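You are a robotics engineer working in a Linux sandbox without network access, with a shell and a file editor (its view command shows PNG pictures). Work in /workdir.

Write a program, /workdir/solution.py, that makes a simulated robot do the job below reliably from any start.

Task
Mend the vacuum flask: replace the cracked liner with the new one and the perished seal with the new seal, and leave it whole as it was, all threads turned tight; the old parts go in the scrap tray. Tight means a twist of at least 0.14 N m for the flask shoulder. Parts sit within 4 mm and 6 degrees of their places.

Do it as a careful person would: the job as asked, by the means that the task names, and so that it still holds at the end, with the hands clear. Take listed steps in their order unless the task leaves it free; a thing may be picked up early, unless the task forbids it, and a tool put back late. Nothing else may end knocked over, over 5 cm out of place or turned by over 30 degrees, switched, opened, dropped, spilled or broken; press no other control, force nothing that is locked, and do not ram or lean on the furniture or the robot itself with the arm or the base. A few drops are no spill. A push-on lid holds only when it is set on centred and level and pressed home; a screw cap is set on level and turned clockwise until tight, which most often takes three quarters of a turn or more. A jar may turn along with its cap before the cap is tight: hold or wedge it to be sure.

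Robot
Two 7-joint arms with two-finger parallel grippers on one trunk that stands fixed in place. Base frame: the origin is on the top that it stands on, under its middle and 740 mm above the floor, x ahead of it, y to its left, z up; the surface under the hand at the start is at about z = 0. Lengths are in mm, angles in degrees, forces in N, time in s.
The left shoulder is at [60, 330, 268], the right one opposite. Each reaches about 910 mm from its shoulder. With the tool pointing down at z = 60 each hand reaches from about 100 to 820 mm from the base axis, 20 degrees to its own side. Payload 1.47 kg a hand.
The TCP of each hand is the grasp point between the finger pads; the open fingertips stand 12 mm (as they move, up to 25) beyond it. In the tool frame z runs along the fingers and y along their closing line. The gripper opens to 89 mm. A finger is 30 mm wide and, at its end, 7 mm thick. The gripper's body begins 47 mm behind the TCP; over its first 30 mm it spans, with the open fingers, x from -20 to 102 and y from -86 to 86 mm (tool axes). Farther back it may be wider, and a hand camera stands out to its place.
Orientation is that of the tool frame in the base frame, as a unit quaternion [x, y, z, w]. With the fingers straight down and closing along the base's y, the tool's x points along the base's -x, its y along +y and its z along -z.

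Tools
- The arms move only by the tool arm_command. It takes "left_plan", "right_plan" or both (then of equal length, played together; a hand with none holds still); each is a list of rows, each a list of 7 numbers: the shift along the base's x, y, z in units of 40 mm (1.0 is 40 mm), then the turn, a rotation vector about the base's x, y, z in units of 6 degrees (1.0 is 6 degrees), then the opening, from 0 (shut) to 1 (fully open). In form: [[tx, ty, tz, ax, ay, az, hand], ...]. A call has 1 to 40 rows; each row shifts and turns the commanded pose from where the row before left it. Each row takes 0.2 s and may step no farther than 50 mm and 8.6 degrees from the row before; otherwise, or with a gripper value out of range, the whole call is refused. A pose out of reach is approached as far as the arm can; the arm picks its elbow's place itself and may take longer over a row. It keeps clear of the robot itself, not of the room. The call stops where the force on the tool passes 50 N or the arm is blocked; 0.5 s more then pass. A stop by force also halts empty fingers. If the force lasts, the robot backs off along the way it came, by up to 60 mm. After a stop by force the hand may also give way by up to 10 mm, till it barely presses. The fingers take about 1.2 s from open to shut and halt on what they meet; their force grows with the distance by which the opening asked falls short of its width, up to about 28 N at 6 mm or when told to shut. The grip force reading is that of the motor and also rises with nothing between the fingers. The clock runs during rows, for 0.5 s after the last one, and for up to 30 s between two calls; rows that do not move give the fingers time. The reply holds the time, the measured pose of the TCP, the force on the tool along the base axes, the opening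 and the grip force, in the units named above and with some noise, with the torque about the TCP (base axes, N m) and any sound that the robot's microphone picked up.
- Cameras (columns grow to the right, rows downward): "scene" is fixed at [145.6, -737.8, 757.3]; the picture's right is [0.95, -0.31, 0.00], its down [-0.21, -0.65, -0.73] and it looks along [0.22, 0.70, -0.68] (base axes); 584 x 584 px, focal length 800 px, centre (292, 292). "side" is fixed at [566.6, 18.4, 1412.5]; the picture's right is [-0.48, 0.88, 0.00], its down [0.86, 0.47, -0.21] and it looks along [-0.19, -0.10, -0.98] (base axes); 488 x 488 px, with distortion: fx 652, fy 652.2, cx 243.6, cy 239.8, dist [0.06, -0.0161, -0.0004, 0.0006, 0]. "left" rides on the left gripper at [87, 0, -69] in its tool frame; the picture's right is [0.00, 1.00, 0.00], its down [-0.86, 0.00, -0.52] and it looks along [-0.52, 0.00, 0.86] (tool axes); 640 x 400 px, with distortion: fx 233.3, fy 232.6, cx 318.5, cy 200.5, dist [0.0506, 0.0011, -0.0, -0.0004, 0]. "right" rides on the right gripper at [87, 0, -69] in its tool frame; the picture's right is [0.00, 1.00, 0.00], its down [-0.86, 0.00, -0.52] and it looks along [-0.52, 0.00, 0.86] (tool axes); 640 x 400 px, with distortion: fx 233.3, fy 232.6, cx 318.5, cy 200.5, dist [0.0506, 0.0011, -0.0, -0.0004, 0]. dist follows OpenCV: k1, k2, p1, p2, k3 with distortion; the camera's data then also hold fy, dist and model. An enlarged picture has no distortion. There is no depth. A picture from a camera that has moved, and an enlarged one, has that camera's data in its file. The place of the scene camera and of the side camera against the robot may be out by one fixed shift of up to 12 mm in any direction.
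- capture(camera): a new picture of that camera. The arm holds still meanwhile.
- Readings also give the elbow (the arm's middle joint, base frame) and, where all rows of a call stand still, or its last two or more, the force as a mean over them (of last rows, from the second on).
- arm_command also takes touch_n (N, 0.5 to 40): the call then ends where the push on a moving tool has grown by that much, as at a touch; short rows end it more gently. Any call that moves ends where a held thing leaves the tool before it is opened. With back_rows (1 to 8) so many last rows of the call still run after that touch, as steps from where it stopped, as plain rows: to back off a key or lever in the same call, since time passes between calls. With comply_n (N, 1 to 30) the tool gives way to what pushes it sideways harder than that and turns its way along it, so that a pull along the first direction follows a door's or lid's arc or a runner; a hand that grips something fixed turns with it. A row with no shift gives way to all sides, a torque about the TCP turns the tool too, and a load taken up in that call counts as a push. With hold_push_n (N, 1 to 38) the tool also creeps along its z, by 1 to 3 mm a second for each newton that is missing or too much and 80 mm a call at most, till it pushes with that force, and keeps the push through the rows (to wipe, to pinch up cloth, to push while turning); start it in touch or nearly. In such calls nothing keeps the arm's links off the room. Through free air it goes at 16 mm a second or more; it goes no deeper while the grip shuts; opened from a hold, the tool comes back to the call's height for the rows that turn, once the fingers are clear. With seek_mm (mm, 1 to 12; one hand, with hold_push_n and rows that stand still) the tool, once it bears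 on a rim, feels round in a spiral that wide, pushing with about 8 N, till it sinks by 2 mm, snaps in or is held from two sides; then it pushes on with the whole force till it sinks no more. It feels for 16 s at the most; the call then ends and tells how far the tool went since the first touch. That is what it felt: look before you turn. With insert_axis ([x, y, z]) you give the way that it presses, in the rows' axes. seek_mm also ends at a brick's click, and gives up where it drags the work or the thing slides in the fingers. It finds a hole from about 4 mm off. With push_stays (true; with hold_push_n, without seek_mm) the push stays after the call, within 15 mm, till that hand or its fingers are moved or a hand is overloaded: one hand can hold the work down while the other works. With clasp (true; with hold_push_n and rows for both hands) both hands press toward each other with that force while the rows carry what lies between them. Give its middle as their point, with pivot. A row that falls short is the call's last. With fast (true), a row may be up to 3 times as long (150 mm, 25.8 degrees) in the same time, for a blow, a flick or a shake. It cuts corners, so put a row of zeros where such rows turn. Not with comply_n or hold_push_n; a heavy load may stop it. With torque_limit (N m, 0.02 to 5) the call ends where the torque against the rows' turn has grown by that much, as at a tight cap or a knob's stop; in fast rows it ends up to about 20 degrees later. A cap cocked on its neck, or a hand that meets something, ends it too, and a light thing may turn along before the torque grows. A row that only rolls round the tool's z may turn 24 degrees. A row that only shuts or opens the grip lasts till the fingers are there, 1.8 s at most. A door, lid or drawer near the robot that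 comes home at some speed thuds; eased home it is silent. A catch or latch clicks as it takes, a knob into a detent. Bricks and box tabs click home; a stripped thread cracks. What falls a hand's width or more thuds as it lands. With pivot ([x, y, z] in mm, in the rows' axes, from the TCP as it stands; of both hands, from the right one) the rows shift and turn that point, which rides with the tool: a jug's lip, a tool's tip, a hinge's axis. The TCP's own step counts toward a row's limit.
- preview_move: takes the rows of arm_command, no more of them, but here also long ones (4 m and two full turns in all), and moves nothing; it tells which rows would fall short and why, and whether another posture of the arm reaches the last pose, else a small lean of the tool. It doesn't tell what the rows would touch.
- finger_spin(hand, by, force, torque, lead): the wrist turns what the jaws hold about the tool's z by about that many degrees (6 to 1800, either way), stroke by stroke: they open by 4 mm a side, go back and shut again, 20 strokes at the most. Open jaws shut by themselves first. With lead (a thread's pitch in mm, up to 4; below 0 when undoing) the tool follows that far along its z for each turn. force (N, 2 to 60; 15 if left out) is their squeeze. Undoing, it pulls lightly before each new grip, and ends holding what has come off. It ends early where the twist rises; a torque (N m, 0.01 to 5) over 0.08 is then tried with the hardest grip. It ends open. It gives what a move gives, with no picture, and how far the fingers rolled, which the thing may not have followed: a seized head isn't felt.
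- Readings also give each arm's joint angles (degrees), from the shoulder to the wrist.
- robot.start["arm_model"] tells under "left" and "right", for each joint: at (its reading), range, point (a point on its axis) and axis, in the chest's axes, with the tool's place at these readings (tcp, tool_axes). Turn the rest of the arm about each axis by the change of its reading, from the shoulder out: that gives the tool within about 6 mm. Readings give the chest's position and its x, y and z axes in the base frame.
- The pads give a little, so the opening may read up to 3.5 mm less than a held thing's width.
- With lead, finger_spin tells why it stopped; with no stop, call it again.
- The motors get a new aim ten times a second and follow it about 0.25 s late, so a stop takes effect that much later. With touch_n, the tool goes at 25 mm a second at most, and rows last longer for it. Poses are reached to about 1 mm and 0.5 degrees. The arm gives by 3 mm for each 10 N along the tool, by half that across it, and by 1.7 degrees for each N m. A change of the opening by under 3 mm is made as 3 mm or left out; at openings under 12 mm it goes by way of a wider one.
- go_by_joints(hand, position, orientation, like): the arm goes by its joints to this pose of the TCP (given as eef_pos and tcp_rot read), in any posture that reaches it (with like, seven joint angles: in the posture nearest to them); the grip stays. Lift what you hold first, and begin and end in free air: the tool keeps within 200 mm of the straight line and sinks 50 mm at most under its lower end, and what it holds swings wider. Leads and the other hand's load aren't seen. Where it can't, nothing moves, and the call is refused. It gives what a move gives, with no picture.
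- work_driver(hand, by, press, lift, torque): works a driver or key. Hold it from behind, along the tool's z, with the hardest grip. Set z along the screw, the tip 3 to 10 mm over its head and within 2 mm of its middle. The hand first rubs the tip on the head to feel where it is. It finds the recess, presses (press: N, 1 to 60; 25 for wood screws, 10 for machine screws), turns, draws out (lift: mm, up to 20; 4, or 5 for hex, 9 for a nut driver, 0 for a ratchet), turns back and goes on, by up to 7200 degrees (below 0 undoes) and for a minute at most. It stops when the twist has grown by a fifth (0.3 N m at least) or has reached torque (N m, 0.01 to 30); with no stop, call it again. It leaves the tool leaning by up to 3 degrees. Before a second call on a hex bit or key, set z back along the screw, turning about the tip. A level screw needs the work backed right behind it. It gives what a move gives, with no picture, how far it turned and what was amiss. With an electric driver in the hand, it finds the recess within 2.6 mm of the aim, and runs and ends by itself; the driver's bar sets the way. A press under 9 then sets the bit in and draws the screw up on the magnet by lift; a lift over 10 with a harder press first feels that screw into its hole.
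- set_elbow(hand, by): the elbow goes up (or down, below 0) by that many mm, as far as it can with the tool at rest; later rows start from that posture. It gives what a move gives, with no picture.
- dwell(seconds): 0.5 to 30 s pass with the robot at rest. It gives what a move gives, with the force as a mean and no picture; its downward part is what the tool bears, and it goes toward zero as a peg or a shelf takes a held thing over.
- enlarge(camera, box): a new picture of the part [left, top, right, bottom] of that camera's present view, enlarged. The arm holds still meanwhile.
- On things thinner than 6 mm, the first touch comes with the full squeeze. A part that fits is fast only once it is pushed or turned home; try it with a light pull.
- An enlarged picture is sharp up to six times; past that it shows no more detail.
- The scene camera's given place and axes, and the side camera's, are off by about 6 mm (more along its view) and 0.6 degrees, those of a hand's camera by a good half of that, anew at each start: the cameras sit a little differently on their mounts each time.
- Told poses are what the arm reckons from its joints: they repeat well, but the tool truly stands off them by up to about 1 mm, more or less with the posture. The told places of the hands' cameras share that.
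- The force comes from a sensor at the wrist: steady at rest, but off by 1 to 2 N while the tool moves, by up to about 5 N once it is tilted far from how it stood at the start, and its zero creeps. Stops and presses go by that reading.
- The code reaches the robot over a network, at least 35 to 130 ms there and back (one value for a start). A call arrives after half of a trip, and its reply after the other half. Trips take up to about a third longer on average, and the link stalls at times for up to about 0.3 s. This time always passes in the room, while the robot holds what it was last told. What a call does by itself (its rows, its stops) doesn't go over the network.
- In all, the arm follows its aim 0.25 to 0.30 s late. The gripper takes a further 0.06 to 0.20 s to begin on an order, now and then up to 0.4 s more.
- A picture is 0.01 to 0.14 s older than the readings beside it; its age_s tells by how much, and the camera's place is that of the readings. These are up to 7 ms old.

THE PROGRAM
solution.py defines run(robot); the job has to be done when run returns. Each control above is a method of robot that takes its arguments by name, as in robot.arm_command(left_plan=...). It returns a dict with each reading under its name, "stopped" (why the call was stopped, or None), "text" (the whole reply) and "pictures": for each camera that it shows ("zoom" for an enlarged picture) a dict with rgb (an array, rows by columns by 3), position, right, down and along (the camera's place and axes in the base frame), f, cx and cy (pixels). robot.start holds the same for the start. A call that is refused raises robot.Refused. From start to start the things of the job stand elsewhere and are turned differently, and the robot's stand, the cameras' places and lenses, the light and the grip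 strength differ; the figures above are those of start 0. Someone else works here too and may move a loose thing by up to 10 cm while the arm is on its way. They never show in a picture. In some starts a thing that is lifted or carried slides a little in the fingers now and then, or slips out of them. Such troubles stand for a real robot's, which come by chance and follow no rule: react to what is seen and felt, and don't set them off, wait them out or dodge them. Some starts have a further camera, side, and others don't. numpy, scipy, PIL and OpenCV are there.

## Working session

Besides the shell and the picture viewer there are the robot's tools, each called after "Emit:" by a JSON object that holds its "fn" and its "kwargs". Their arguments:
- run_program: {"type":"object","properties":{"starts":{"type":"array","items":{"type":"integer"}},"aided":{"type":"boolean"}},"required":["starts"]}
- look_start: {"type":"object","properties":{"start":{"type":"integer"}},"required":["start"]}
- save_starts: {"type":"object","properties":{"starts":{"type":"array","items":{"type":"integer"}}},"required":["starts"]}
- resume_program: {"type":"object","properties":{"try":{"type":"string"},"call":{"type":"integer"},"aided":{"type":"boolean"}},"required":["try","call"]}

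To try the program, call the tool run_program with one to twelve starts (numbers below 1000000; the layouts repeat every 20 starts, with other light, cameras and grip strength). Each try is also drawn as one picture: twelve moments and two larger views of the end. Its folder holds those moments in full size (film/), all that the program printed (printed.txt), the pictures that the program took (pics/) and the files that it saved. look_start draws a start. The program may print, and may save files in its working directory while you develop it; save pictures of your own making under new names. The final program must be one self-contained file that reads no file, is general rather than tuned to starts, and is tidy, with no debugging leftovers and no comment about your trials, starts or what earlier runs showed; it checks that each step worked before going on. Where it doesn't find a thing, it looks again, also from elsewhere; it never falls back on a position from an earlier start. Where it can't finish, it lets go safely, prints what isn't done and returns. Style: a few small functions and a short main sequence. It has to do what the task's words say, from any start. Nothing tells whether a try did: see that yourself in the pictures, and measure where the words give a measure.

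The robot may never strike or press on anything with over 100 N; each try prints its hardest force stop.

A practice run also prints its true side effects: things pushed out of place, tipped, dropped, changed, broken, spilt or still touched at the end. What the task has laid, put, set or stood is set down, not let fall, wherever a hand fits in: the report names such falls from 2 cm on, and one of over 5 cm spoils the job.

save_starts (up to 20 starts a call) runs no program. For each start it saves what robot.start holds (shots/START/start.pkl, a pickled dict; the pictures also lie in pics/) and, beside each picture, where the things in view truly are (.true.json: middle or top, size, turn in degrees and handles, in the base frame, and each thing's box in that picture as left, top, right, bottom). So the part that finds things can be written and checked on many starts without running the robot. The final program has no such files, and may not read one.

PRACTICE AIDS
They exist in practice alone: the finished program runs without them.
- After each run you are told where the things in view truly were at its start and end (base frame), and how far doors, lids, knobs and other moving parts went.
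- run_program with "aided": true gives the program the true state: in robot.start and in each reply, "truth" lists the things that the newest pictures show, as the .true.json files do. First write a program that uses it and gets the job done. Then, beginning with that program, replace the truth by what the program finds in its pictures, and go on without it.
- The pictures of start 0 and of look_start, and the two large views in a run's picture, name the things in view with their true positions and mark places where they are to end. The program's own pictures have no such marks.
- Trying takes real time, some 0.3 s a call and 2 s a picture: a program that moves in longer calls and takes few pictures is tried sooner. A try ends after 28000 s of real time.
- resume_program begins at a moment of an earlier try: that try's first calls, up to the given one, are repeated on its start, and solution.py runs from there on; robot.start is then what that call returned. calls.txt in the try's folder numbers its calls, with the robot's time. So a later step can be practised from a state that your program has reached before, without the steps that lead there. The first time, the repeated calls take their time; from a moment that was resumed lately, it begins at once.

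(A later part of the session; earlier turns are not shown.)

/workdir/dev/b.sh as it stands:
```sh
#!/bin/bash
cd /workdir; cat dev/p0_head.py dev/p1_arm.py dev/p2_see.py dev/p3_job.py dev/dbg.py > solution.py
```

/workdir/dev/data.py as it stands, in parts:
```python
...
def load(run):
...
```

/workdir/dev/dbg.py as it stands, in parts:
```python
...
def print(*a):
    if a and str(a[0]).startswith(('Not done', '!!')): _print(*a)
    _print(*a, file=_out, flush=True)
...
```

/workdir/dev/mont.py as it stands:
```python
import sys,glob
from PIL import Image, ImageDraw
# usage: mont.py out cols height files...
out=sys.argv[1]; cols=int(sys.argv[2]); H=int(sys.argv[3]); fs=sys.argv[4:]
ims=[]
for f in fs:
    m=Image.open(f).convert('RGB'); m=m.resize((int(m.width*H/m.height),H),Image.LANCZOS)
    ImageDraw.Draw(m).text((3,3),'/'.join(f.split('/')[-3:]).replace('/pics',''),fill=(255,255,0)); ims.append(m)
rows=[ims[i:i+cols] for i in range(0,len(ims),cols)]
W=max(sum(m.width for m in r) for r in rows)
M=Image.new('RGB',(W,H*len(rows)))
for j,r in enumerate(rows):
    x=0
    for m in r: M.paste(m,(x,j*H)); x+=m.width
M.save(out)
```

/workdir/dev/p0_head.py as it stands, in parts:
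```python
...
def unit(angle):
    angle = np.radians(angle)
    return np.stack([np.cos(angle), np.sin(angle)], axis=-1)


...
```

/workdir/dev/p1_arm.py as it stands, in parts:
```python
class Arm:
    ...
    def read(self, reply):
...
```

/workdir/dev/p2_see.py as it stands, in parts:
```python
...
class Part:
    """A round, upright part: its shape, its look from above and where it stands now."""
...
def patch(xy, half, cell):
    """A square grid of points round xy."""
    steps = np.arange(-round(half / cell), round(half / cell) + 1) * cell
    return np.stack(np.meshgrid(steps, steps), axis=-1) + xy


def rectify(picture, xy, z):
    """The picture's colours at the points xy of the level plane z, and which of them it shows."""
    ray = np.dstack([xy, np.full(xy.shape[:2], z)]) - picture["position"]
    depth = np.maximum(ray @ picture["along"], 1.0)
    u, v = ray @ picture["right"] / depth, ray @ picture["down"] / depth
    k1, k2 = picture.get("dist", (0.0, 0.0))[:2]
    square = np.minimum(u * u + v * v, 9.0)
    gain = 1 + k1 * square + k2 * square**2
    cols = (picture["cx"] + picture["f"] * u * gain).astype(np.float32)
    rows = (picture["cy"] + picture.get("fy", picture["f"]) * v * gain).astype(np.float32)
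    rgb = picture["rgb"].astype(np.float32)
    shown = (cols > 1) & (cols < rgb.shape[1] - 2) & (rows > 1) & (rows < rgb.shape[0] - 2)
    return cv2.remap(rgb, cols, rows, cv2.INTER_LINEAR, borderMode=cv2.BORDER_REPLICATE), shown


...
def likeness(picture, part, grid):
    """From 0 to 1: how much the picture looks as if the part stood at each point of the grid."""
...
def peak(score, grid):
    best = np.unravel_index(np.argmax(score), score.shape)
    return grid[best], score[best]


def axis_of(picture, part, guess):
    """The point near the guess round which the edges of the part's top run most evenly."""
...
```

Emit:
{"fn": "run_program", "kwargs": {"starts": [0,1,2,5,6,9,11,13], "aided": true}}

```text
start 0: the program ran to its end; ended at 62 s after 38 calls; force stops 0; side effects: none; picture: runs/032_start0/film.png
truly, at the start (base frame, mm): flask body middle [357.0, -154.0, 68.0], turned -68.0 degrees; new liner middle [419.0, -347.0, 96.0], turned -122.0 degrees; new seal middle [169.0, -246.0, 6.0], turned 30.0 degrees; flask cover middle [348.0, -131.0, 207.0], turned -68.0 degrees; flask shoulder middle [348.0, -131.0, 166.0], turned -68.0 degrees; scrap tray top [383.0, 150.0, 4.0], turned 90.0 degrees; scrap tray middle [383.0, 150.0, 18.0], turned -90.0 degrees; flask leaflet middle [637.0, 69.0, 133.0], turned -84.0 degrees; liner carton middle [419.0, -347.0, 25.0], turned -122.0 degrees
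truly, at the end (base frame, mm): flask body middle [357.0, -154.0, 68.0], turned -68.0 degrees; new liner middle [419.0, -347.0, 96.0], turned -122.0 degrees; new seal middle [169.0, -246.0, 6.0], turned 30.0 degrees; flask cover middle [348.0, -131.0, 207.0], turned -68.0 degrees; flask shoulder middle [348.0, -131.0, 166.0], turned -68.0 degrees; scrap tray top [383.0, 150.0, 4.0], turned 90.0 degrees; liner carton middle [419.0, -347.0, 25.0], turned -122.0 degrees

start 1: the program ran to its end; ended at 81 s after 52 calls; force stops 0; side effects: none; picture: runs/032_start1/film.png
truly, at the start (base frame, mm): flask body middle [233.0, -90.0, 68.0], turned -86.0 degrees; new liner middle [427.0, -298.0, 96.0], turned -123.0 degrees; new seal middle [451.0, -11.0, 6.0], turned 118.0 degrees; flask cover middle [231.0, -65.0, 207.0], turned -86.0 degrees; flask shoulder middle [231.0, -65.0, 166.0], turned -86.0 degrees; scrap tray top [383.0, 250.0, 4.0], turned 90.0 degrees; liner carton middle [427.0, -298.0, 25.0], turned -123.0 degrees
truly, at the end (base frame, mm): flask body middle [233.0, -90.0, 68.0], turned -86.0 degrees; new liner middle [427.0, -298.0, 96.0], turned -123.0 degrees; new seal middle [451.0, -11.0, 6.0], turned 118.0 degrees; flask cover middle [231.0, -65.0, 207.0], turned -86.0 degrees; flask shoulder middle [231.0, -65.0, 166.0], turned -86.0 degrees; scrap tray top [383.0, 250.0, 4.0], turned 90.0 degrees; flask leaflet middle [642.0, 250.0, 133.0], turned -98.0 degrees; scrap tray middle [383.0, 250.0, 18.0], turned -90.0 degrees

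start 2: the program ran to its end; ended at 77 s after 46 calls; force stops 0; side effects: none; picture: runs/032_start2/film.png
truly, at the start (base frame, mm): flask body middle [181.0, 50.0, 68.0], turned -130.0 degrees; new liner middle [327.0, -299.0, 96.0], turned -99.0 degrees; new seal middle [323.0, 84.0, 6.0], turned 155.0 degrees; flask cover middle [198.0, 70.0, 207.0], turned -130.0 degrees; flask shoulder middle [198.0, 70.0, 166.0], turned -130.0 degrees; scrap tray top [283.0, 250.0, 4.0], turned 90.0 degrees; scrap tray middle [283.0, 250.0, 18.0], turned -90.0 degrees
truly, at the end (base frame, mm): flask body middle [181.0, 50.0, 68.0], turned -130.0 degrees; new liner middle [327.0, -299.0, 96.0], turned -99.0 degrees; new seal middle [323.0, 84.0, 6.0], turned 155.0 degrees; flask cover middle [198.0, 70.0, 207.0], turned -130.0 degrees; flask shoulder middle [198.0, 70.0, 166.0], turned -130.0 degrees; scrap tray top [283.0, 250.0, 4.0], turned 90.0 degrees; flask leaflet middle [518.0, 139.0, 133.0], turned -91.0 degrees; scrap tray middle [283.0, 250.0, 18.0], turned -90.0 degrees

start 5: the program ran to its end; ended at 72 s after 39 calls; force stops 0; side effects: none; picture: runs/032_start5/film.png
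truly, at the start (base frame, mm): flask body middle [118.0, -40.0, 68.0], turned -96.0 degrees; new liner middle [255.0, -245.0, 96.0], turned -117.0 degrees; new seal middle [370.0, -31.0, 6.0], turned -67.0 degrees; flask cover middle [121.0, -15.0, 207.0], turned -96.0 degrees; flask shoulder middle [121.0, -15.0, 166.0], turned -96.0 degrees; scrap tray top [283.0, 250.0, 4.0], turned 90.0 degrees; scrap tray middle [283.0, 250.0, 18.0], turned -90.0 degrees; flask leaflet middle [543.0, 111.0, 133.0], turned -95.0 degrees
truly, at the end (base frame, mm): flask body middle [118.0, -40.0, 68.0], turned -96.0 degrees; new liner middle [255.0, -245.0, 96.0], turned -117.0 degrees; new seal middle [370.0, -31.0, 6.0], turned -67.0 degrees; flask cover middle [121.0, -15.0, 207.0], turned -96.0 degrees; flask shoulder middle [121.0, -15.0, 166.0], turned -96.0 degrees; scrap tray top [283.0, 250.0, 4.0], turned 90.0 degrees; flask leaflet middle [543.0, 111.0, 133.0], turned -95.0 degrees; scrap tray middle [283.0, 250.0, 18.0], turned -90.0 degrees
!!  the right hand was stopped on its way: None

start 6: the program ran to its end; ended at 78 s after 52 calls; force stops 0; side effects: none; picture: runs/032_start6/film.png
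truly, at the start (base frame, mm): flask body middle [232.0, 93.0, 68.0], turned -106.0 degrees; new liner middle [332.0, -186.0, 96.0], turned -92.0 degrees; new seal middle [325.0, -58.0, 6.0], turned 18.0 degrees; flask cover middle [239.0, 117.0, 207.0], turned -106.0 degrees; flask shoulder middle [239.0, 117.0, 166.0], turned -106.0 degrees; scrap tray top [333.0, 350.0, 4.0], turned 90.0 degrees
truly, at the end (base frame, mm): flask body middle [232.0, 93.0, 68.0], turned -106.0 degrees; new liner middle [332.0, -186.0, 96.0], turned -92.0 degrees; new seal middle [325.0, -58.0, 6.0], turned 18.0 degrees; flask cover middle [239.0, 117.0, 207.0], turned -106.0 degrees; flask shoulder middle [239.0, 117.0, 166.0], turned -106.0 degrees; scrap tray top [333.0, 350.0, 4.0], turned 90.0 degrees; liner carton middle [332.0, -186.0, 25.0], turned -92.0 degrees

start 9: the program ran to its end; ended at 76 s after 48 calls; force stops 0; side effects: none; picture: runs/032_start9/film.png
truly, at the start (base frame, mm): flask body middle [431.0, 71.0, 68.0], turned -90.0 degrees; new liner middle [518.0, -179.0, 96.0], turned -114.0 degrees; new seal middle [406.0, -49.0, 6.0], turned 46.0 degrees; flask cover middle [431.0, 96.0, 207.0], turned -90.0 degrees; flask shoulder middle [431.0, 96.0, 166.0], turned -90.0 degrees; scrap tray top [383.0, 350.0, 4.0], turned 90.0 degrees; liner carton middle [518.0, -179.0, 25.0], turned -114.0 degrees
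truly, at the end (base frame, mm): flask body middle [431.0, 71.0, 68.0], turned -90.0 degrees; new liner middle [518.0, -179.0, 96.0], turned -114.0 degrees; new seal middle [406.0, -49.0, 6.0], turned 46.0 degrees; flask cover middle [431.0, 96.0, 207.0], turned -90.0 degrees; flask shoulder middle [431.0, 96.0, 166.0], turned -90.0 degrees; scrap tray top [383.0, 350.0, 4.0], turned 90.0 degrees; flask leaflet middle [632.0, 182.0, 133.0], turned -90.0 degrees

start 11: the program ran to its end; ended at 76 s after 52 calls; force stops 0; side effects: none; picture: runs/032_start11/film.png
truly, at the start (base frame, mm): flask body middle [386.0, -223.0, 68.0], turned -94.0 degrees; new liner middle [519.0, -374.0, 96.0], turned -52.0 degrees; new seal middle [393.0, -413.0, 6.0], turned -67.0 degrees; flask cover middle [387.0, -198.0, 207.0], turned -94.0 degrees; flask shoulder middle [387.0, -198.0, 166.0], turned -94.0 degrees; scrap tray top [383.0, 150.0, 4.0], turned 90.0 degrees; scrap tray middle [383.0, 150.0, 18.0], turned -90.0 degrees; liner carton middle [519.0, -374.0, 25.0], turned -52.0 degrees
truly, at the end (base frame, mm): flask body middle [386.0, -223.0, 68.0], turned -94.0 degrees; new liner middle [519.0, -374.0, 96.0], turned -52.0 degrees; new seal middle [393.0, -413.0, 6.0], turned -67.0 degrees; flask cover middle [387.0, -198.0, 207.0], turned -94.0 degrees; flask shoulder middle [387.0, -198.0, 166.0], turned -94.0 degrees; scrap tray top [383.0, 150.0, 4.0], turned 90.0 degrees; liner carton middle [519.0, -374.0, 25.0], turned -52.0 degrees

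start 13: the program ran to its end; ended at 80 s after 52 calls; force stops 0; side effects: none; picture: runs/032_start13/film.png
truly, at the start (base frame, mm): flask body middle [260.0, -56.0, 68.0], turned -109.0 degrees; new liner middle [516.0, -141.0, 96.0], turned -79.0 degrees; new seal middle [334.0, 80.0, 6.0], turned -58.0 degrees; flask cover middle [268.0, -32.0, 207.0], turned -109.0 degrees; flask shoulder middle [268.0, -32.0, 166.0], turned -109.0 degrees; scrap tray top [383.0, 300.0, 4.0], turned 90.0 degrees; scrap tray middle [383.0, 300.0, 18.0], turned -90.0 degrees; liner carton middle [516.0, -141.0, 25.0], turned -79.0 degrees
truly, at the end (base frame, mm): flask body middle [260.0, -56.0, 68.0], turned -109.0 degrees; new liner middle [516.0, -141.0, 96.0], turned -79.0 degrees; new seal middle [334.0, 80.0, 6.0], turned -58.0 degrees; flask cover middle [268.0, -32.0, 207.0], turned -109.0 degrees; flask shoulder middle [268.0, -32.0, 166.0], turned -109.0 degrees; scrap tray top [383.0, 300.0, 4.0], turned 90.0 degrees; scrap tray middle [383.0, 300.0, 18.0], turned -90.0 degrees
```

```bash
cd /workdir; for s in 0 1 5 9; do echo == $s; grep -h "COARSE\|NADIR" runs/032_start$s/log.txt; done; grep -B3 -A1 '!!' runs/032_start5/log.txt | cut -c1-300; python3 dev/mont.py v/m.png 5 200 $(ls runs/032_start9/pics/*zoom.png | head -20)
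```

```text
== 0
COARSE flask cover [ 348. -132.] 1.92 [348.0, -131.0, 207.0]
COARSE new liner [ 418. -346.] 1.24 [419.0, -347.0, 96.0]
COARSE new seal [ 170. -248.] 2.26 [169.0, -246.0, 6.0]
NADIR flask cover 370 -65 [349.63, -132.49] [ 350.  -132.5] 0.73 [348.0, -131.0, 207.0]
NADIR flask cover 370 0 [350.42, -131.75] [ 350.5 -132. ] 0.68 [348.0, -131.0, 207.0]
NADIR flask cover 370 70 [349.71, -130.59] [ 350.  -130.5] 0.67 [348.0, -131.0, 207.0]
NADIR flask cover 370 135 [348.45, -130.74] [ 349. -131.] 0.77 [348.0, -131.0, 207.0]
NADIR flask cover 450 135 [348.62, -130.18] [ 348.5 -130. ] 0.82 [348.0, -131.0, 207.0]
NADIR flask cover 450 35 [350.82, -130.7] [ 351.  -130.5] 0.81 [348.0, -131.0, 207.0]
NADIR flask cover 450 -65 [350.14, -132.77] [ 350.  -132.5] 0.81 [348.0, -131.0, 207.0]
NADIR new liner 290 -103 [420.46, -348.54] [ 420.5 -348.5] 0.82 [419.0, -347.0, 96.0]
NADIR new liner 290 -38 [421.39, -347.84] [ 421.5 -348. ] 0.78 [419.0, -347.0, 96.0]
NADIR new liner 290 32 [421.5, -346.68] [ 421.5 -347. ] 0.8 [419.0, -347.0, 96.0]
NADIR new liner 290 97 [420.45, -346.36] [ 420.5 -346.5] 0.83 [419.0, -347.0, 96.0]
NADIR new liner 400 97 [419.32, -345.86] [ 420.5 -346. ] 0.84 [419.0, -347.0, 96.0]
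NADIR new liner 400 -3 [421.19, -347.55] [ 422. -348.] 0.79 [419.0, -347.0, 96.0]
NADIR new liner 400 -103 [419.55, -348.69] [ 420. -349.] 0.83 [419.0, -347.0, 96.0]
== 1
COARSE flask cover [232. -64.] 1.37 [231.0, -65.0, 207.0]
COARSE new liner [ 422. -296.] 0.83 [427.0, -298.0, 96.0]
COARSE new seal [450. -12.] 2.21 [451.0, -11.0, 6.0]
NADIR flask cover 370 -43 [230.92, -64.99] [230.  -65.5] 0.79 [231.0, -65.0, 207.0]
NADIR flask cover 370 22 [231.62, -63.89] [230.  -64.5] 0.77 [231.0, -65.0, 207.0]
NADIR flask cover 370 92 [230.86, -62.66] [230.  -63.5] 0.7 [231.0, -65.0, 207.0]
NADIR flask cover 370 157 [229.63, -62.89] [229.5 -64.5] 0.75 [231.0, -65.0, 207.0]
NADIR flask cover 450 157 [228.94, -63.14] [229. -63.] 0.53 [231.0, -65.0, 207.0]
NADIR flask cover 450 57 [231.36, -62.77] [231.5 -62.5] 0.53 [231.0, -65.0, 207.0]
NADIR flask cover 450 -43 [231.47, -64.91] [231.5 -66. ] 0.57 [231.0, -65.0, 207.0]
NADIR new liner 290 -95 [426.2, -298.2] [ 426.  -298.5] 0.72 [427.0, -298.0, 96.0]
NADIR new liner 290 -30 [427.49, -297.99] [ 427.5 -298. ] 0.63 [427.0, -298.0, 96.0]
NADIR new liner 290 40 [428.0, -296.95] [ 428. -297.] 0.72 [427.0, -298.0, 96.0]
NADIR new liner 290 105 [426.99, -296.11] [ 426.5 -296. ] 0.74 [427.0, -298.0, 96.0]
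NADIR new liner 400 105 [425.32, -295.58] [ 426.5 -295.5] 0.81 [427.0, -298.0, 96.0]
NADIR new liner 400 5 [428.41, -297.42] [ 428.5 -297.5] 0.76 [427.0, -298.0, 96.0]
NADIR new liner 400 -95 [425.21, -298.68] [ 426. -299.] 0.79 [427.0, -298.0, 96.0]
NADIR new seal 290 -61 [451.46, -12.02] [451.5 -12. ] 0.86 [451.0, -11.0, 6.0]
NADIR new seal 290 4 [452.5, -9.92] [452.5 -10. ] 0.86 [451.0, -11.0, 6.0]
NADIR new seal 290 74 [451.06, -8.36] [451.   -8.5] 0.86 [451.0, -11.0, 6.0]
NADIR new seal 290 139 [449.46, -8.97] [449.5  -9. ] 0.86 [451.0, -11.0, 6.0]
NADIR new seal 400 139 [448.96, -8.68] [449.   -8.5] 0.85 [451.0, -11.0, 6.0]
NADIR new seal 400 39 [452.45, -8.84] [452.5  -9. ] 0.85 [451.0, -11.0, 6.0]
NADIR new seal 400 -61 [451.61, -12.5] [451.5 -12.5] 0.85 [451.0, -11.0, 6.0]
== 5
COARSE flask cover [128. -18.] 1.11 [121.0, -15.0, 207.0]
COARSE new liner [ 256. -244.] 1.88 [255.0, -245.0, 96.0]
COARSE new seal [370. -36.] 1.91 [370.0, -31.0, 6.0]
NADIR flask cover 370 113 [121.72, -19.13] [122. -19.] 0.63 [121.0, -15.0, 207.0]
NADIR flask cover 370 178 [122.99, -20.05] [123. -20.] 0.68 [121.0, -15.0, 207.0]
NADIR flask cover 450 178 [121.45, -18.53] [120. -16.] 0.55 [121.0, -15.0, 207.0]
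NADIR flask cover 450 78 [117.11, -17.95] [117.  -16.5] 0.57 [121.0, -15.0, 207.0]
NADIR new liner 290 -76 [256.57, -245.13] [ 256.5 -245.5] 0.62 [255.0, -245.0, 96.0]
NADIR new liner 290 124 [253.9, -248.4] [ 254.  -248.5] 0.7 [255.0, -245.0, 96.0]
NADIR new liner 400 124 [253.14, -247.96] [ 254. -248.] 0.79 [255.0, -245.0, 96.0]
NADIR new liner 400 -76 [256.21, -245.92] [ 257. -246.] 0.75 [255.0, -245.0, 96.0]
NADIR new seal 290 -57 [372.01, -31.45] [372.  -31.5] 0.82 [370.0, -31.0, 6.0]
NADIR new seal 290 8 [370.03, -30.96] [370. -31.] 0.83 [370.0, -31.0, 6.0]
NADIR new seal 290 78 [367.74, -32.6] [368.  -32.5] 0.83 [370.0, -31.0, 6.0]
NADIR new seal 290 143 [368.99, -34.51] [369.  -34.5] 0.83 [370.0, -31.0, 6.0]
NADIR new seal 400 43 [369.07, -31.01] [369. -31.] 0.83 [370.0, -31.0, 6.0]
NADIR new seal 400 -57 [372.49, -32.08] [372.5 -32. ] 0.82 [370.0, -31.0, 6.0]
== 9
COARSE flask cover [432.  96.] 1.86 [431.0, 96.0, 207.0]
COARSE new liner [ 518. -180.] 1.44 [518.0, -179.0, 96.0]
COARSE new seal [408. -48.] 1.92 [406.0, -49.0, 6.0]
NADIR flask cover 370 -51 [435.31, 88.87] [435.5  89.5] 0.62 [431.0, 96.0, 207.0]
NADIR flask cover 370 14 [438.68, 96.6] [438.  96.] 0.61 [431.0, 96.0, 207.0]
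NADIR flask cover 370 84 [432.44, 103.08] [433.  102.5] 0.63 [431.0, 96.0, 207.0]
NADIR flask cover 370 149 [424.25, 100.11] [425.   99.5] 0.65 [431.0, 96.0, 207.0]
NADIR flask cover 450 49 [436.7, 100.68] [437.5 100.5] 0.85 [431.0, 96.0, 207.0]
NADIR new liner 290 -82 [517.79, -187.94] [ 518.  -187.5] 0.81 [518.0, -179.0, 96.0]
NADIR new liner 290 -17 [525.91, -182.16] [ 525. -182.] 0.74 [518.0, -179.0, 96.0]
NADIR new liner 290 53 [524.16, -173.35] [ 523.5 -174. ] 0.68 [518.0, -179.0, 96.0]
NADIR new liner 290 118 [515.38, -172.0] [ 514. -172.] 0.76 [518.0, -179.0, 96.0]
NADIR new liner 400 118 [515.55, -173.33] [ 516.  -172.5] 0.84 [518.0, -179.0, 96.0]
NADIR new liner 400 18 [524.62, -178.72] [ 526.  -178.5] 0.79 [518.0, -179.0, 96.0]
NADIR new liner 400 -82 [518.45, -187.02] [ 519.  -187.5] 0.83 [518.0, -179.0, 96.0]
NADIR new seal 290 -61 [408.93, -56.99] [409.  -57.5] 0.78 [406.0, -49.0, 6.0]
NADIR new seal 290 4 [413.71, -50.25] [413.5 -50.5] 0.77 [406.0, -49.0, 6.0]
NADIR new seal 290 74 [409.01, -42.99] [409.  -43.5] 0.79 [406.0, -49.0, 6.0]
NADIR new seal 290 139 [401.05, -44.55] [401. -45.] 0.79 [406.0, -49.0, 6.0]
NADIR new seal 400 139 [401.28, -44.68] [401. -45.] 0.8 [406.0, -49.0, 6.0]
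NADIR new seal 400 39 [412.39, -46.41] [412.  -46.5] 0.8 [406.0, -49.0, 6.0]
NADIR new seal 400 -61 [408.85, -56.66] [409. -57.] 0.79 [406.0, -49.0, 6.0]
  34 r enlarge nadir:new seal
NADIR new seal 290 143 [368.99, -34.51] [369.  -34.5] 0.83 [370.0, -31.0, 6.0]
  35   64.9 r 4  p=[435.3, -90.1, 401.1] h=144 F=[0.3, 0.3, 0.3] M=[-0.04, 0.04, -0.01] w=88.7 g=0.0 j=[38, -4, -5, 93, 0, 91, -111]
!!  the right hand was stopped on its way: None
  36   68.3 r 14  p=[307.2, -96.3, 399.1] h=44 F=[0.1, 0.0, 0.2] M=[0.01, 0.02, -0.02] w=88.7 g=0.0 j=[32, -25, 8, 112, 3, 92, -4]
```

View /workdir/v/m.png

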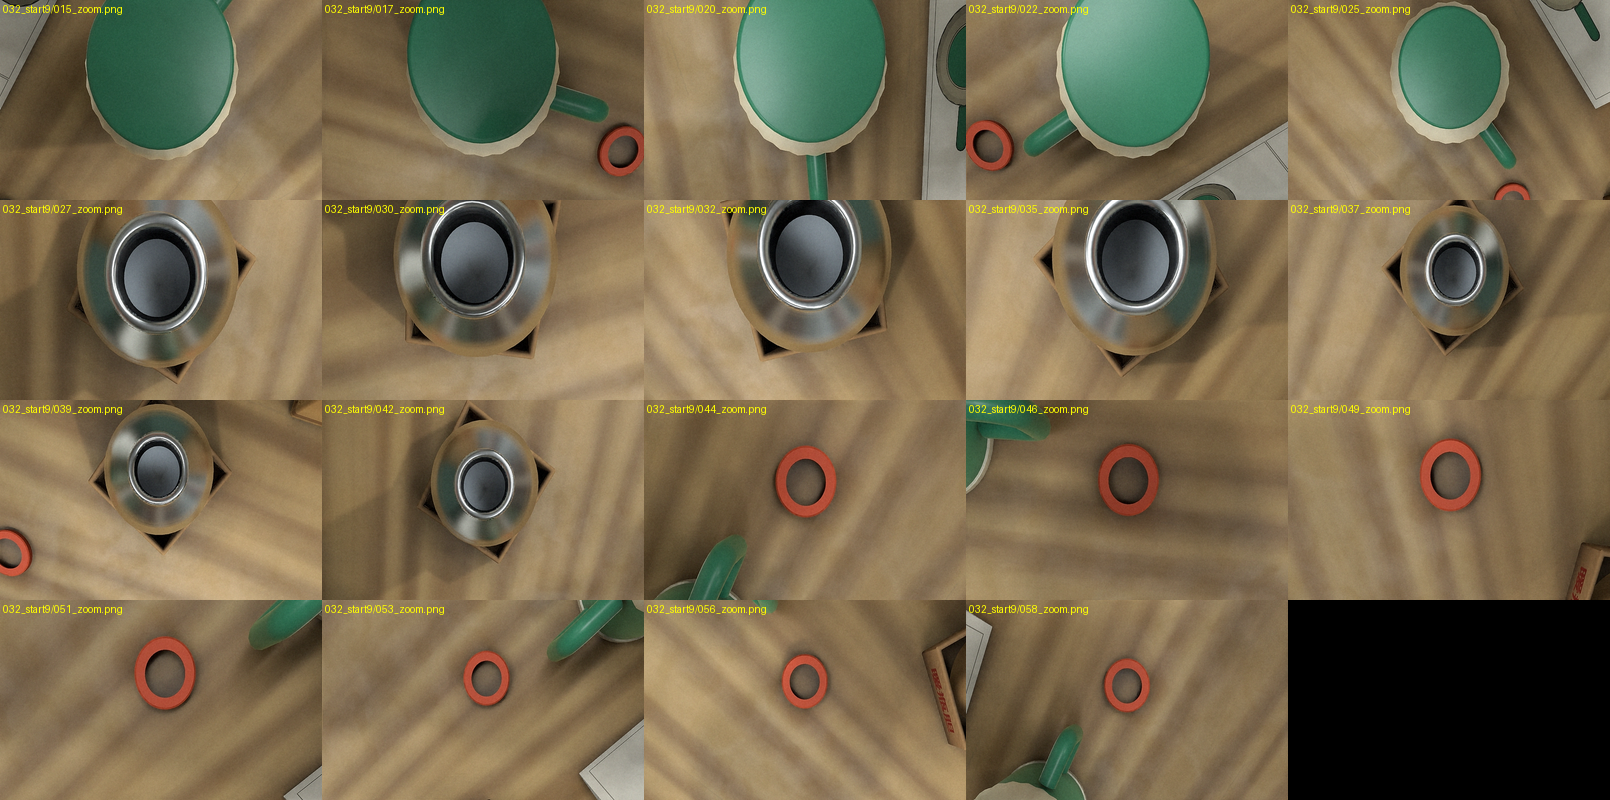

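```bash
cd /workdir; cat > dev/t7.py <<'E'
import sys,time; sys.path.insert(0,'dev'); from data import *
exec(open('dev/p0_head.py').read()+open('dev/p2_see.py').read())
np.set_printoptions(precision=2,suppress=True,linewidth=200)
P=[Part("flask cover", 72, 30, 59, 25,(29.5,),('green',0,26),171),Part("new liner", 185, 39, 36, 6,(14,17.5),('grey',0,12),4),Part("new seal", 12, 22, 44, -13,(14,22),('red',15,21),0)]
def circle(picture, part, guess, radius, win=2.0):
    for w in (win+1, win):
        radii=np.arange(radius-w,radius+w,0.1); dirs=unit(np.arange(0,360,4.))
        rgb,shown=rectify(picture,guess+radii[:,None]*dirs[:,None],part.top)
        s=np.linalg.norm(ndimage.gaussian_filter1d(np.log(rgb+20),2.5,axis=1,order=1,mode='nearest'),axis=-1)
        ok=shown.all(1); r=radii[s.argmax(1)][ok]; A=np.c_[dirs,np.ones(len(dirs))][ok]
        wt=np.ones(len(r)); x=np.array([0,0,np.median(r)])
        for sc in (2,1,.5,.3,.2,.2):
            wt=1/(1+((r-A@x)/sc)**2); x=np.linalg.lstsq(A*wt[:,None],r*wt,rcond=None)[0]
        guess=guess+x[:2]
    return guess,x[2],np.mean(abs(r-A@x)<0.4)
mode=sys.argv[1]
for s in (0,1,2,5,6,9,11,13):
    L=load(f'runs/032_start{s}')
    A=[];y=[];tags=[]
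    for k,p in enumerate(P):
        for l in L:
            if l['tag']=='nadir:'+p.name:
                q=pic(l); t=np.array(l['T'][p.name]['centre'][:2]); g=patch(t,50,.5); xy,v=peak(likeness(q,p,g),g); r=0;f=0
                if mode=='axis': xy=axis_of(q,p,xy)
                if mode=='circle': xy,r,f=circle(q,p,xy,{0:29.5,1:14,2:22}[k])
                a=q['along'][:2]; a=-a/np.linalg.norm(a); R=np.array([[a[0],-a[1]],[a[1],a[0]]]); D=q['position'][2]-p.top
                M=np.zeros((2,10)); M[:,2*k:2*k+2]=np.eye(2); M[:,6:8]=R; M[:,8:10]=R*(D-200)/100
                A.append(M); y.append(xy-t); tags.append((k,int(D),round(r,2),round(f,2)))
    A=np.vstack(A); y=np.concatenate(y); x=np.linalg.lstsq(A,y,rcond=None)[0]; res=(y-A@x).reshape(-1,2)
    print(s,'err',x[:2],x[2:4],x[4:6],'b',x[6:8],x[8:],'rms',[round(float(np.sqrt((res[[t[0]==k for t in tags]]**2).sum(1).mean())),2) for k in range(3) if any(t[0]==k for t in tags)])
    if len(sys.argv)>2: print('   ',' '.join(f'{t}{r}' for t,r in zip(tags,res)))
E
for m in axis circle peak; do echo $m; python3 dev/t7.py $m; done; python3 dev/t7.py circle v | sed -n '11,12p' | sed 's/np.float64//g'
```

```text
axis
0 err [ 1.39 -0.51] [ 1.21 -0.35] [-0. -0.] b [1.18 0.01] [ 0.29 -0.06] rms [0.25, 0.47]
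1 err [-0.61  1.13] [-0.56  0.8 ] [-0.39  0.76] b [ 1.25 -0.41] [0.44 0.16] rms [0.18, 0.58, 0.22]
2 err [ 1.17 -2.61] [ 0.86 -1.65] [ 2.04 -2.13] b [-3.79  0.97] [-0.37  0.19] rms [0.76, 0.65, 0.24]
5 err [ 0.2  -2.43] [-0.34 -1.63] [ 0.21 -1.91] b [-1.2   1.83] [0.72 0.22] rms [1.5, 0.47, 0.24]
6 err [-0.58 -0.28] [-0.68 -0.79] [-0.76 -0.04] b [-2.17 -2.43] [ 0.02 -0.21] rms [0.13, 0.43, 0.16]
9 err [-0.17 -0.56] [ 0.1  -0.68] [ 0.16 -1.01] b [ 7.89 -0.87] [-0.36 -0.02] rms [0.21, 0.73, 0.2]
11 err [-0.51 -0.58] [-0.2  -0.48] [-0.22 -0.52] b [4.4  3.68] [0.8  0.22] rms [0.16, 0.58, 0.23]
13 err [-0.25  0.18] [-0.26  1.43] [-0.64  0.76] b [1.16 0.97] [0.51 0.12] rms [0.13, 0.61, 0.25]
circle
0 err [ 1.37 -0.48] [ 1.4  -0.23] [-0. -0.] b [1.33 0.02] [-0.08 -0.25] rms [0.33, 0.97]
1 err [-0.65  1.01] [-0.35  0.86] [-0.84  0.28] b [ 1.2 -0.4] [0.43 0.15] rms [0.53, 1.03, 0.36]
2 err [ 1.49 -2.48] [ 1.25 -1.6 ] [ 1.94 -2.2 ] b [-4.01  0.95] [-0.3   0.25] rms [1.04, 0.45, 0.23]
5 err [ 0.06 -1.55] [ 0.64 -1.7 ] [ 0.06 -1.97] b [-1.09  2.18] [ 0.74 -0.09] rms [2.05, 0.48, 0.38]
6 err [-0.55 -0.28] [-0.63 -0.52] [-1.42 -0.17] b [-2.11 -2.23] [ 0.03 -0.32] rms [0.18, 0.89, 0.22]
9 err [-0.07 -0.4 ] [-0.69 -0.36] [-0.2  -1.51] b [ 7.51 -0.91] [-0.19 -0.03] rms [0.42, 0.5, 0.21]
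11 err [-0.53 -0.61] [-0.34 -0.47] [-0.73 -0.76] b [4.49 3.79] [0.77 0.12] rms [0.16, 0.76, 0.29]
13 err [-0.27  0.17] [0.61 1.88] [-0.92  0.73] b [1.24 0.96] [0.47 0.09] rms [0.15, 0.45, 0.45]
peak
0 err [ 1.56 -0.45] [ 1.62 -0.54] [-0. -0.] b [ 1.09 -0.06] [ 0.53 -0.18] rms [0.32, 0.15]
1 err [-1.05  0.54] [-0.33  0.69] [-0.43  0.75] b [ 1.14 -0.31] [0.52 0.04] rms [0.78, 0.31, 0.25]
2 err [ 1.55 -3.  ] [ 0.77 -1.73] [ 2.02 -2.16] b [-3.89  1.24] [-0.31  0.12] rms [1.83, 0.3, 0.29]
5 err [-0.19 -1.45] [ 0.09 -1.8 ] [ 0.18 -1.85] b [-1.23  1.7 ] [0.78 0.21] rms [2.27, 0.51, 0.23]
6 err [-0.68 -0.28] [-0.41 -0.94] [-0.94 -0.03] b [-2.16 -2.27] [ 0.01 -0.29] rms [0.29, 0.26, 0.24]
9 err [ 0.25 -0.79] [ 0.13 -0.61] [ 0.03 -1.41] b [ 7.62 -0.76] [-0.12 -0.05] rms [0.63, 0.73, 0.18]
11 err [-0.51 -0.43] [ 0.19 -0.62] [-0.37 -0.56] b [4.34 3.69] [0.81 0.2 ] rms [0.24, 0.38, 0.33]
13 err [-0.27  0.13] [0.29 1.35] [-0.69  0.66] b [1.14 0.9 ] [0.55 0.18] rms [0.32, 0.3, 0.35]
9 err [-0.07 -0.4 ] [-0.69 -0.36] [-0.2  -1.51] b [ 7.51 -0.91] [-0.19 -0.03] rms [0.42, 0.5, 0.21]
    (0, 195, (30.23), (0.94))[ 0.36 -0.28] (0, 195, (30.21), (1.0))[0.28 0.09] (0, 195, (30.24), (0.95))[-0.21  0.15] (0, 195, (30.28), (1.0))[-0.66 -0.11] (0, 277, (30.02), (1.0))[0.23 0.15] (1, 170, (12.73), (0.63))[-0.1   0.41] (1, 169, (12.27), (0.67))[-0.47  0.07] (1, 170, (12.66), (0.54))[-0.32 -0.45] (1, 170, (13.72), (0.62))[0.1  0.25] (1, 280, (13.7), (0.63))[0.4  0.15] (1, 279, (12.8), (0.82))[ 0.04 -0.75] (1, 280, (13.06), (0.62))[0.35 0.32] (2, 347, (21.92), (0.69))[ 0.08 -0.26] (2, 347, (21.94), (0.69))[0.13 0.27] (2, 347, (21.93), (0.67))[0.02 0.22] (2, 347, (21.92), (0.62))[ 0.11 -0.15] (2, 457, (21.79), (0.58))[-0.07 -0.15] (2, 457, (21.72), (0.72))[-0.08 -0.02] (2, 458, (21.72), (0.69))[-0.19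  0.09]
```

```bash
cd /workdir; python3 dev/t7.py axis v | sed -n '5,8p' | sed 's/np.float64//g'; grep -B2 "NADIR flask" runs/032_start5/log.txt | cut -c1-200;  python3 dev/mont.py v/m.png 5 200 $(ls runs/032_start2/pics/*zoom.png | head -10) $(ls runs/032_start5/pics/*zoom.png | head -5)
```

```text
2 err [ 1.17 -2.61] [ 0.86 -1.65] [ 2.04 -2.13] b [-3.79  0.97] [-0.37  0.19] rms [0.76, 0.65, 0.24]
    (0, 195, 0, 0)[ 0.39 -1.16] (0, 196, 0, 0)[ 0.36 -0.84] (0, 196, 0, 0)[-0.61  0.22] (0, 196, 0, 0)[0.18 0.09] (0, 276, 0, 0)[0.07 0.28] (0, 275, 0, 0)[-0.33  0.56] (0, 276, 0, 0)[-0.06  0.85] (1, 170, 0, 0)[0.58 0.41] (1, 170, 0, 0)[-0.58 -0.23] (1, 280, 0, 0)[ 0.62 -0.17] (1, 280, 0, 0)[-0.62 -0.01] (2, 347, 0, 0)[-0.08  0.15] (2, 347, 0, 0)[-0.18  0.08] (2, 347, 0, 0)[-0.31 -0.14] (2, 347, 0, 0)[-0.06  0.13] (2, 457, 0, 0)[ 0.01 -0.13] (2, 457, 0, 0)[ 0.34 -0.1 ] (2, 458, 0, 0)[0.28 0.01]
5 err [ 0.2  -2.43] [-0.34 -1.63] [ 0.21 -1.91] b [-1.2   1.83] [0.72 0.22] rms [1.5, 0.47, 0.24]
    (0, 195, 0, 0)[1.71 0.14] (0, 196, 0, 0)[ 0.63 -0.76] (0, 276, 0, 0)[-0.33  0.91] (0, 276, 0, 0)[-2.01 -0.29] (1, 169, 0, 0)[ 0.54 -0.3 ] (1, 170, 0, 0)[-0.09  0.38] (1, 280, 0, 0)[-0.21  0.3 ] (1, 280, 0, 0)[-0.24 -0.38] (2, 348, 0, 0)[0.1  0.15] (2, 348, 0, 0)[ 0.26 -0.16] (2, 347, 0, 0)[-0.33  0.03] (2, 348, 0, 0)[-0.04  0.2 ] (2, 455, 0, 0)[ 0.06 -0.26] (2, 456, 0, 0)[-0.06  0.04]
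  11   29.2 r 20  p=[158.8, -100.0, 369.8] h=113 F=[0.2, 0.2, -0.1] M=[-0.02, 0.02, 0.0] w=88.7 g=0.0 j=[83, -44, -10, 130, -7, 94, -37]
  12 r enlarge nadir:flask cover
NADIR flask cover 370 113 [121.72, -19.13] [122. -19.] 0.63 [121.0, -15.0, 207.0]
  13   31.6 r 9  p=[211.8, -23.4, 370.0] h=178 F=[0.2, 0.1, 0.2] M=[-0.01, 0.01, -0.01] w=88.7 g=0.0 j=[102, -30, -28, 118, -13, 90, -100]
  14 r enlarge nadir:flask cover
NADIR flask cover 370 178 [122.99, -20.05] [123. -20.] 0.68 [121.0, -15.0, 207.0]
  15   32.9 r 3  p=[212.0, -23.1, 450.4] h=178 F=[0.2, 0.2, 0.1] M=[-0.03, 0.02, 0.0] w=88.7 g=0.0 j=[104, -25, -27, 101, -12, 102, -102]
  16 r enlarge nadir:flask cover
NADIR flask cover 450 178 [121.45, -18.53] [120. -16.] 0.55 [121.0, -15.0, 207.0]
  17   36.2 r 13  p=[106.0, -105.0, 449.9] h=78 F=[0.3, 0.3, 0.1] M=[-0.03, 0.04, -0.01] w=88.7 g=0.1 j=[78, -41, 0, 114, 0, 107, 0]
  18 r enlarge nadir:flask cover
NADIR flask cover 450 78 [117.11, -17.95] [117.  -16.5] 0.57 [121.0, -15.0, 207.0]
```

View /workdir/v/m.png

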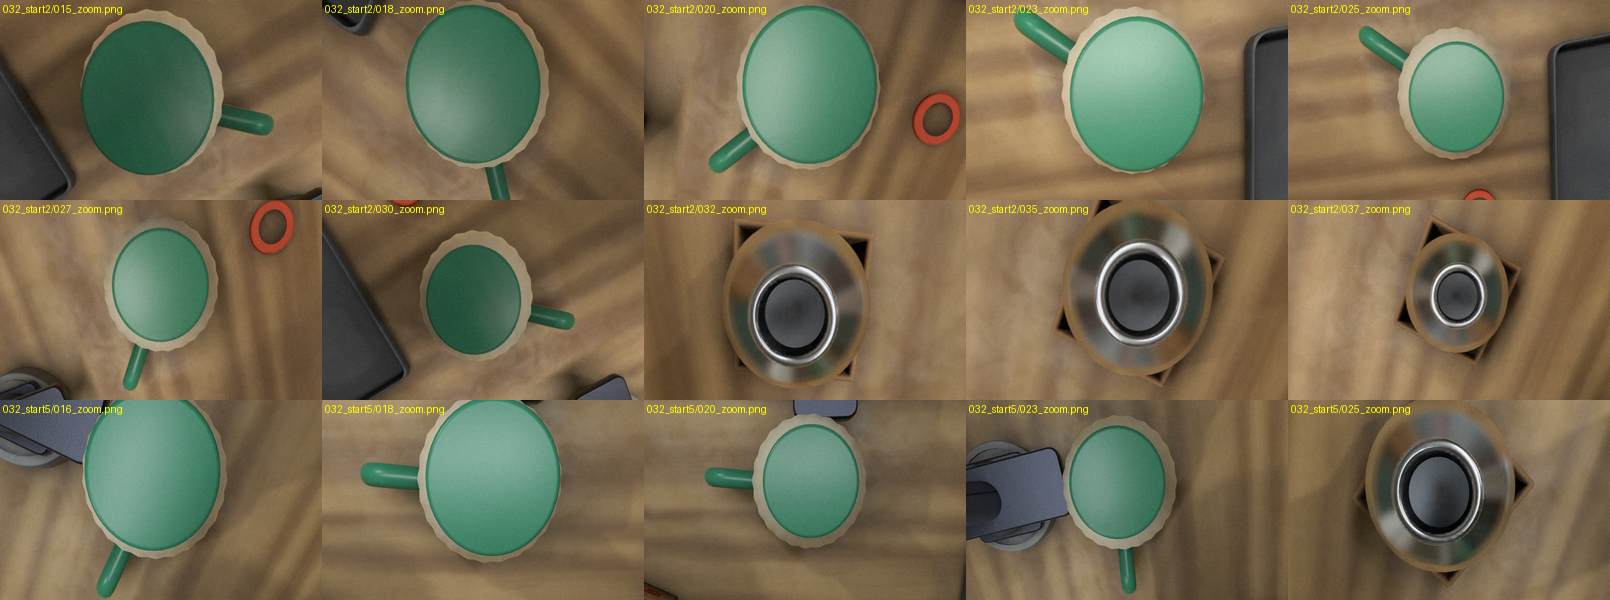

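```bash
cd /workdir; python3 - <<'E'
s=open('dev/t7.py').read()
s=s.replace("mode=sys.argv[1]","""def sharp(picture, part, guess, k, lo, hi, pw=2):
    radii = np.arange(min(part.rings) - lo, max(part.rings) + hi, 0.15)
    spokes = radii[:, None] * unit(np.arange(0, 360, 4.0))[:, None]
    seen = rectify(picture, guess + spokes*1.08, part.top)[1].all(axis=1)
    def blur(shift):
        r,g,b = np.log(rectify(picture, guess + shift + spokes[seen], part.top)[0] + 20).mean(axis=0).T
        slope = ndimage.gaussian_filter1d(np.array([k*(r-g),k*(b-g),g]), 1.5, axis=1, order=1, mode='nearest')
        return -np.sum(abs(slope)**pw)
    return guess + brute(blur, [(-2, 2)] * 2, Ns=9)
from scipy.optimize import brute
P[0].rings=(30,)
mode=sys.argv[1]""").replace("                a=q['along']","                if mode[0]=='s': xy=sharp(q,p,xy,*eval(mode[1:]))\n                a=q['along']").replace("len(sys.argv)>2","'v' in sys.argv")
open('dev/t7.py','w').write(s)
E
for m in s3,2,2 s3,0.8,2 s1,1,2 s3,1,2,4; do echo $m; python3 dev/t7.py $m; done
```

```text
s3,2,2
0 err [ 1.37 -0.5 ] [ 0.95 -0.39] [-0. -0.] b [1.19 0.06] [ 0.28 -0.27] rms [0.22, 0.24]
1 err [-0.57  1.15] [-0.95  0.75] [-0.33  0.76] b [ 1.29 -0.36] [0.39 0.11] rms [0.19, 0.31, 0.25]
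2 err [ 1.05 -1.99] [ 0.49 -1.68] [ 2.17 -2.14] b [-3.94  1.32] [-0.27  0.01] rms [0.2, 0.42, 0.27]
5 err [ 0.26 -1.61] [-0.14 -1.74] [ 0.29 -1.91] b [-0.62  1.74] [0.42 0.21] rms [0.23, 0.14, 0.2]
6 err [-0.62 -0.29] [-0.96 -0.9 ] [-0.69 -0.02] b [-2.14 -2.38] [-0.   -0.23] rms [0.14, 0.35, 0.17]
9 err [-0.14 -0.67] [ 0.29 -0.69] [ 0.23 -1.02] b [ 7.8  -0.64] [-0.31 -0.15] rms [0.17, 0.55, 0.2]
11 err [-0.53 -0.6 ] [-0.26 -0.63] [-0.14 -0.51] b [4.39 3.71] [0.82 0.19] rms [0.24, 0.4, 0.26]
13 err [-0.36  0.17] [-0.45  1.33] [-0.55  0.72] b [1.23 0.91] [0.45 0.13] rms [0.2, 0.34, 0.29]
s3,0.8,2
0 err [ 1.64 -0.99] [ 1.01 -0.47] [-0. -0.] b [1.45 0.3 ] [ 0.24 -0.54] rms [0.76, 0.24]
1 err [-0.67 -0.02] [-0.64  0.68] [-0.35  0.78] b [ 1.75 -0.33] [0.18 0.07] rms [1.17, 0.46, 0.28]
2 err [ 1.28 -3.4 ] [ 0.32 -1.66] [ 2.2  -2.14] b [-3.58  1.63] [-0.48 -0.11] rms [1.15, 0.54, 0.33]
5 err [-0.34 -2.29] [-0.22 -1.76] [ 0.25 -1.92] b [-0.67  1.55] [0.48 0.33] rms [1.95, 0.14, 0.24]
6 err [-0.58 -0.24] [-0.81 -0.78] [-0.72 -0.  ] b [-2.15 -2.4 ] [-0.01 -0.25] rms [0.27, 0.3, 0.19]
9 err [-0.13 -0.6 ] [ 0.51 -0.54] [ 0.19 -1.04] b [ 7.95 -0.71] [-0.32 -0.11] rms [0.12, 0.26, 0.15]
11 err [-0.34 -0.65] [ 0.15 -0.56] [-0.12 -0.5 ] b [4.45 3.72] [0.75 0.17] rms [0.58, 0.39, 0.27]
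13 err [-0.33 -0.34] [-0.33  1.38] [-0.54  0.76] b [1.2  1.02] [0.42 0.08] rms [0.64, 0.49, 0.33]
s1,1,2
0 err [ 1.21 -0.65] [ 1.04 -0.46] [-0. -0.] b [1.36 0.17] [ 0.25 -0.44] rms [0.64, 0.27]
1 err [-0.42  0.65] [-0.52  0.68] [-0.35  0.77] b [ 1.21 -0.09] [ 0.41 -0.03] rms [0.81, 0.4, 0.21]
2 err [ 1.39 -3.04] [ 0.41 -1.63] [ 2.16 -2.11] b [-3.48  1.33] [-0.55  0.01] rms [1.17, 0.4, 0.3]
5 err [ 0.   -2.68] [-0.22 -1.77] [ 0.24 -1.9 ] b [-0.91  1.62] [0.64 0.31] rms [1.44, 0.18, 0.27]
6 err [-0.61 -0.25] [-1.06 -0.8 ] [-0.71 -0.05] b [-2.21 -2.42] [ 0.05 -0.21] rms [0.14, 0.22, 0.16]
9 err [-0.16 -0.57] [ 0.66 -0.5 ] [ 0.17 -1.02] b [ 7.9  -0.77] [-0.3  -0.09] rms [0.14, 0.31, 0.17]
11 err [-0.36 -0.81] [ 0.12 -0.63] [-0.14 -0.5 ] b [4.28 3.9 ] [0.87 0.07] rms [0.63, 0.36, 0.24]
13 err [-0.26 -0.05] [-0.28  1.37] [-0.54  0.76] b [1.11 1.05] [0.5  0.04] rms [0.56, 0.51, 0.31]
s3,1,2,4
0 err [ 1.6  -0.63] [ 1.22 -0.36] [-0.  0.] b [1.33 0.08] [ 0.25 -0.3 ] rms [0.44, 0.28]
1 err [-0.53  0.69] [-0.29  0.71] [-0.38  0.79] b [ 1.47 -0.14] [ 0.3  -0.02] rms [1.06, 0.4, 0.25]
2 err [ 1.48 -2.99] [ 0.69 -1.56] [ 2.23 -2.14] b [-3.72  1.6 ] [-0.41 -0.14] rms [0.87, 0.72, 0.3]
5 err [ 0.28 -2.26] [-0.21 -1.78] [ 0.3  -1.88] b [-0.56  1.44] [0.42 0.32] rms [1.43, 0.26, 0.27]
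6 err [-0.63 -0.27] [-0.75 -0.8 ] [-0.72  0.03] b [-2.13 -2.37] [-0.03 -0.28] rms [0.18, 0.38, 0.18]
9 err [-0.15 -0.57] [ 0.51 -0.48] [ 0.19 -1.06] b [ 7.92 -0.74] [-0.32 -0.11] rms [0.15, 0.24, 0.16]
11 err [-0.37 -0.56] [ 0.2  -0.54] [-0.06 -0.52] b [4.4  3.74] [0.79 0.16] rms [0.31, 0.35, 0.26]
13 err [-0.32  0.21] [0.38 1.41] [-0.54  0.69] b [1.24 0.88] [0.43 0.17] rms [0.27, 0.26, 0.27]
```

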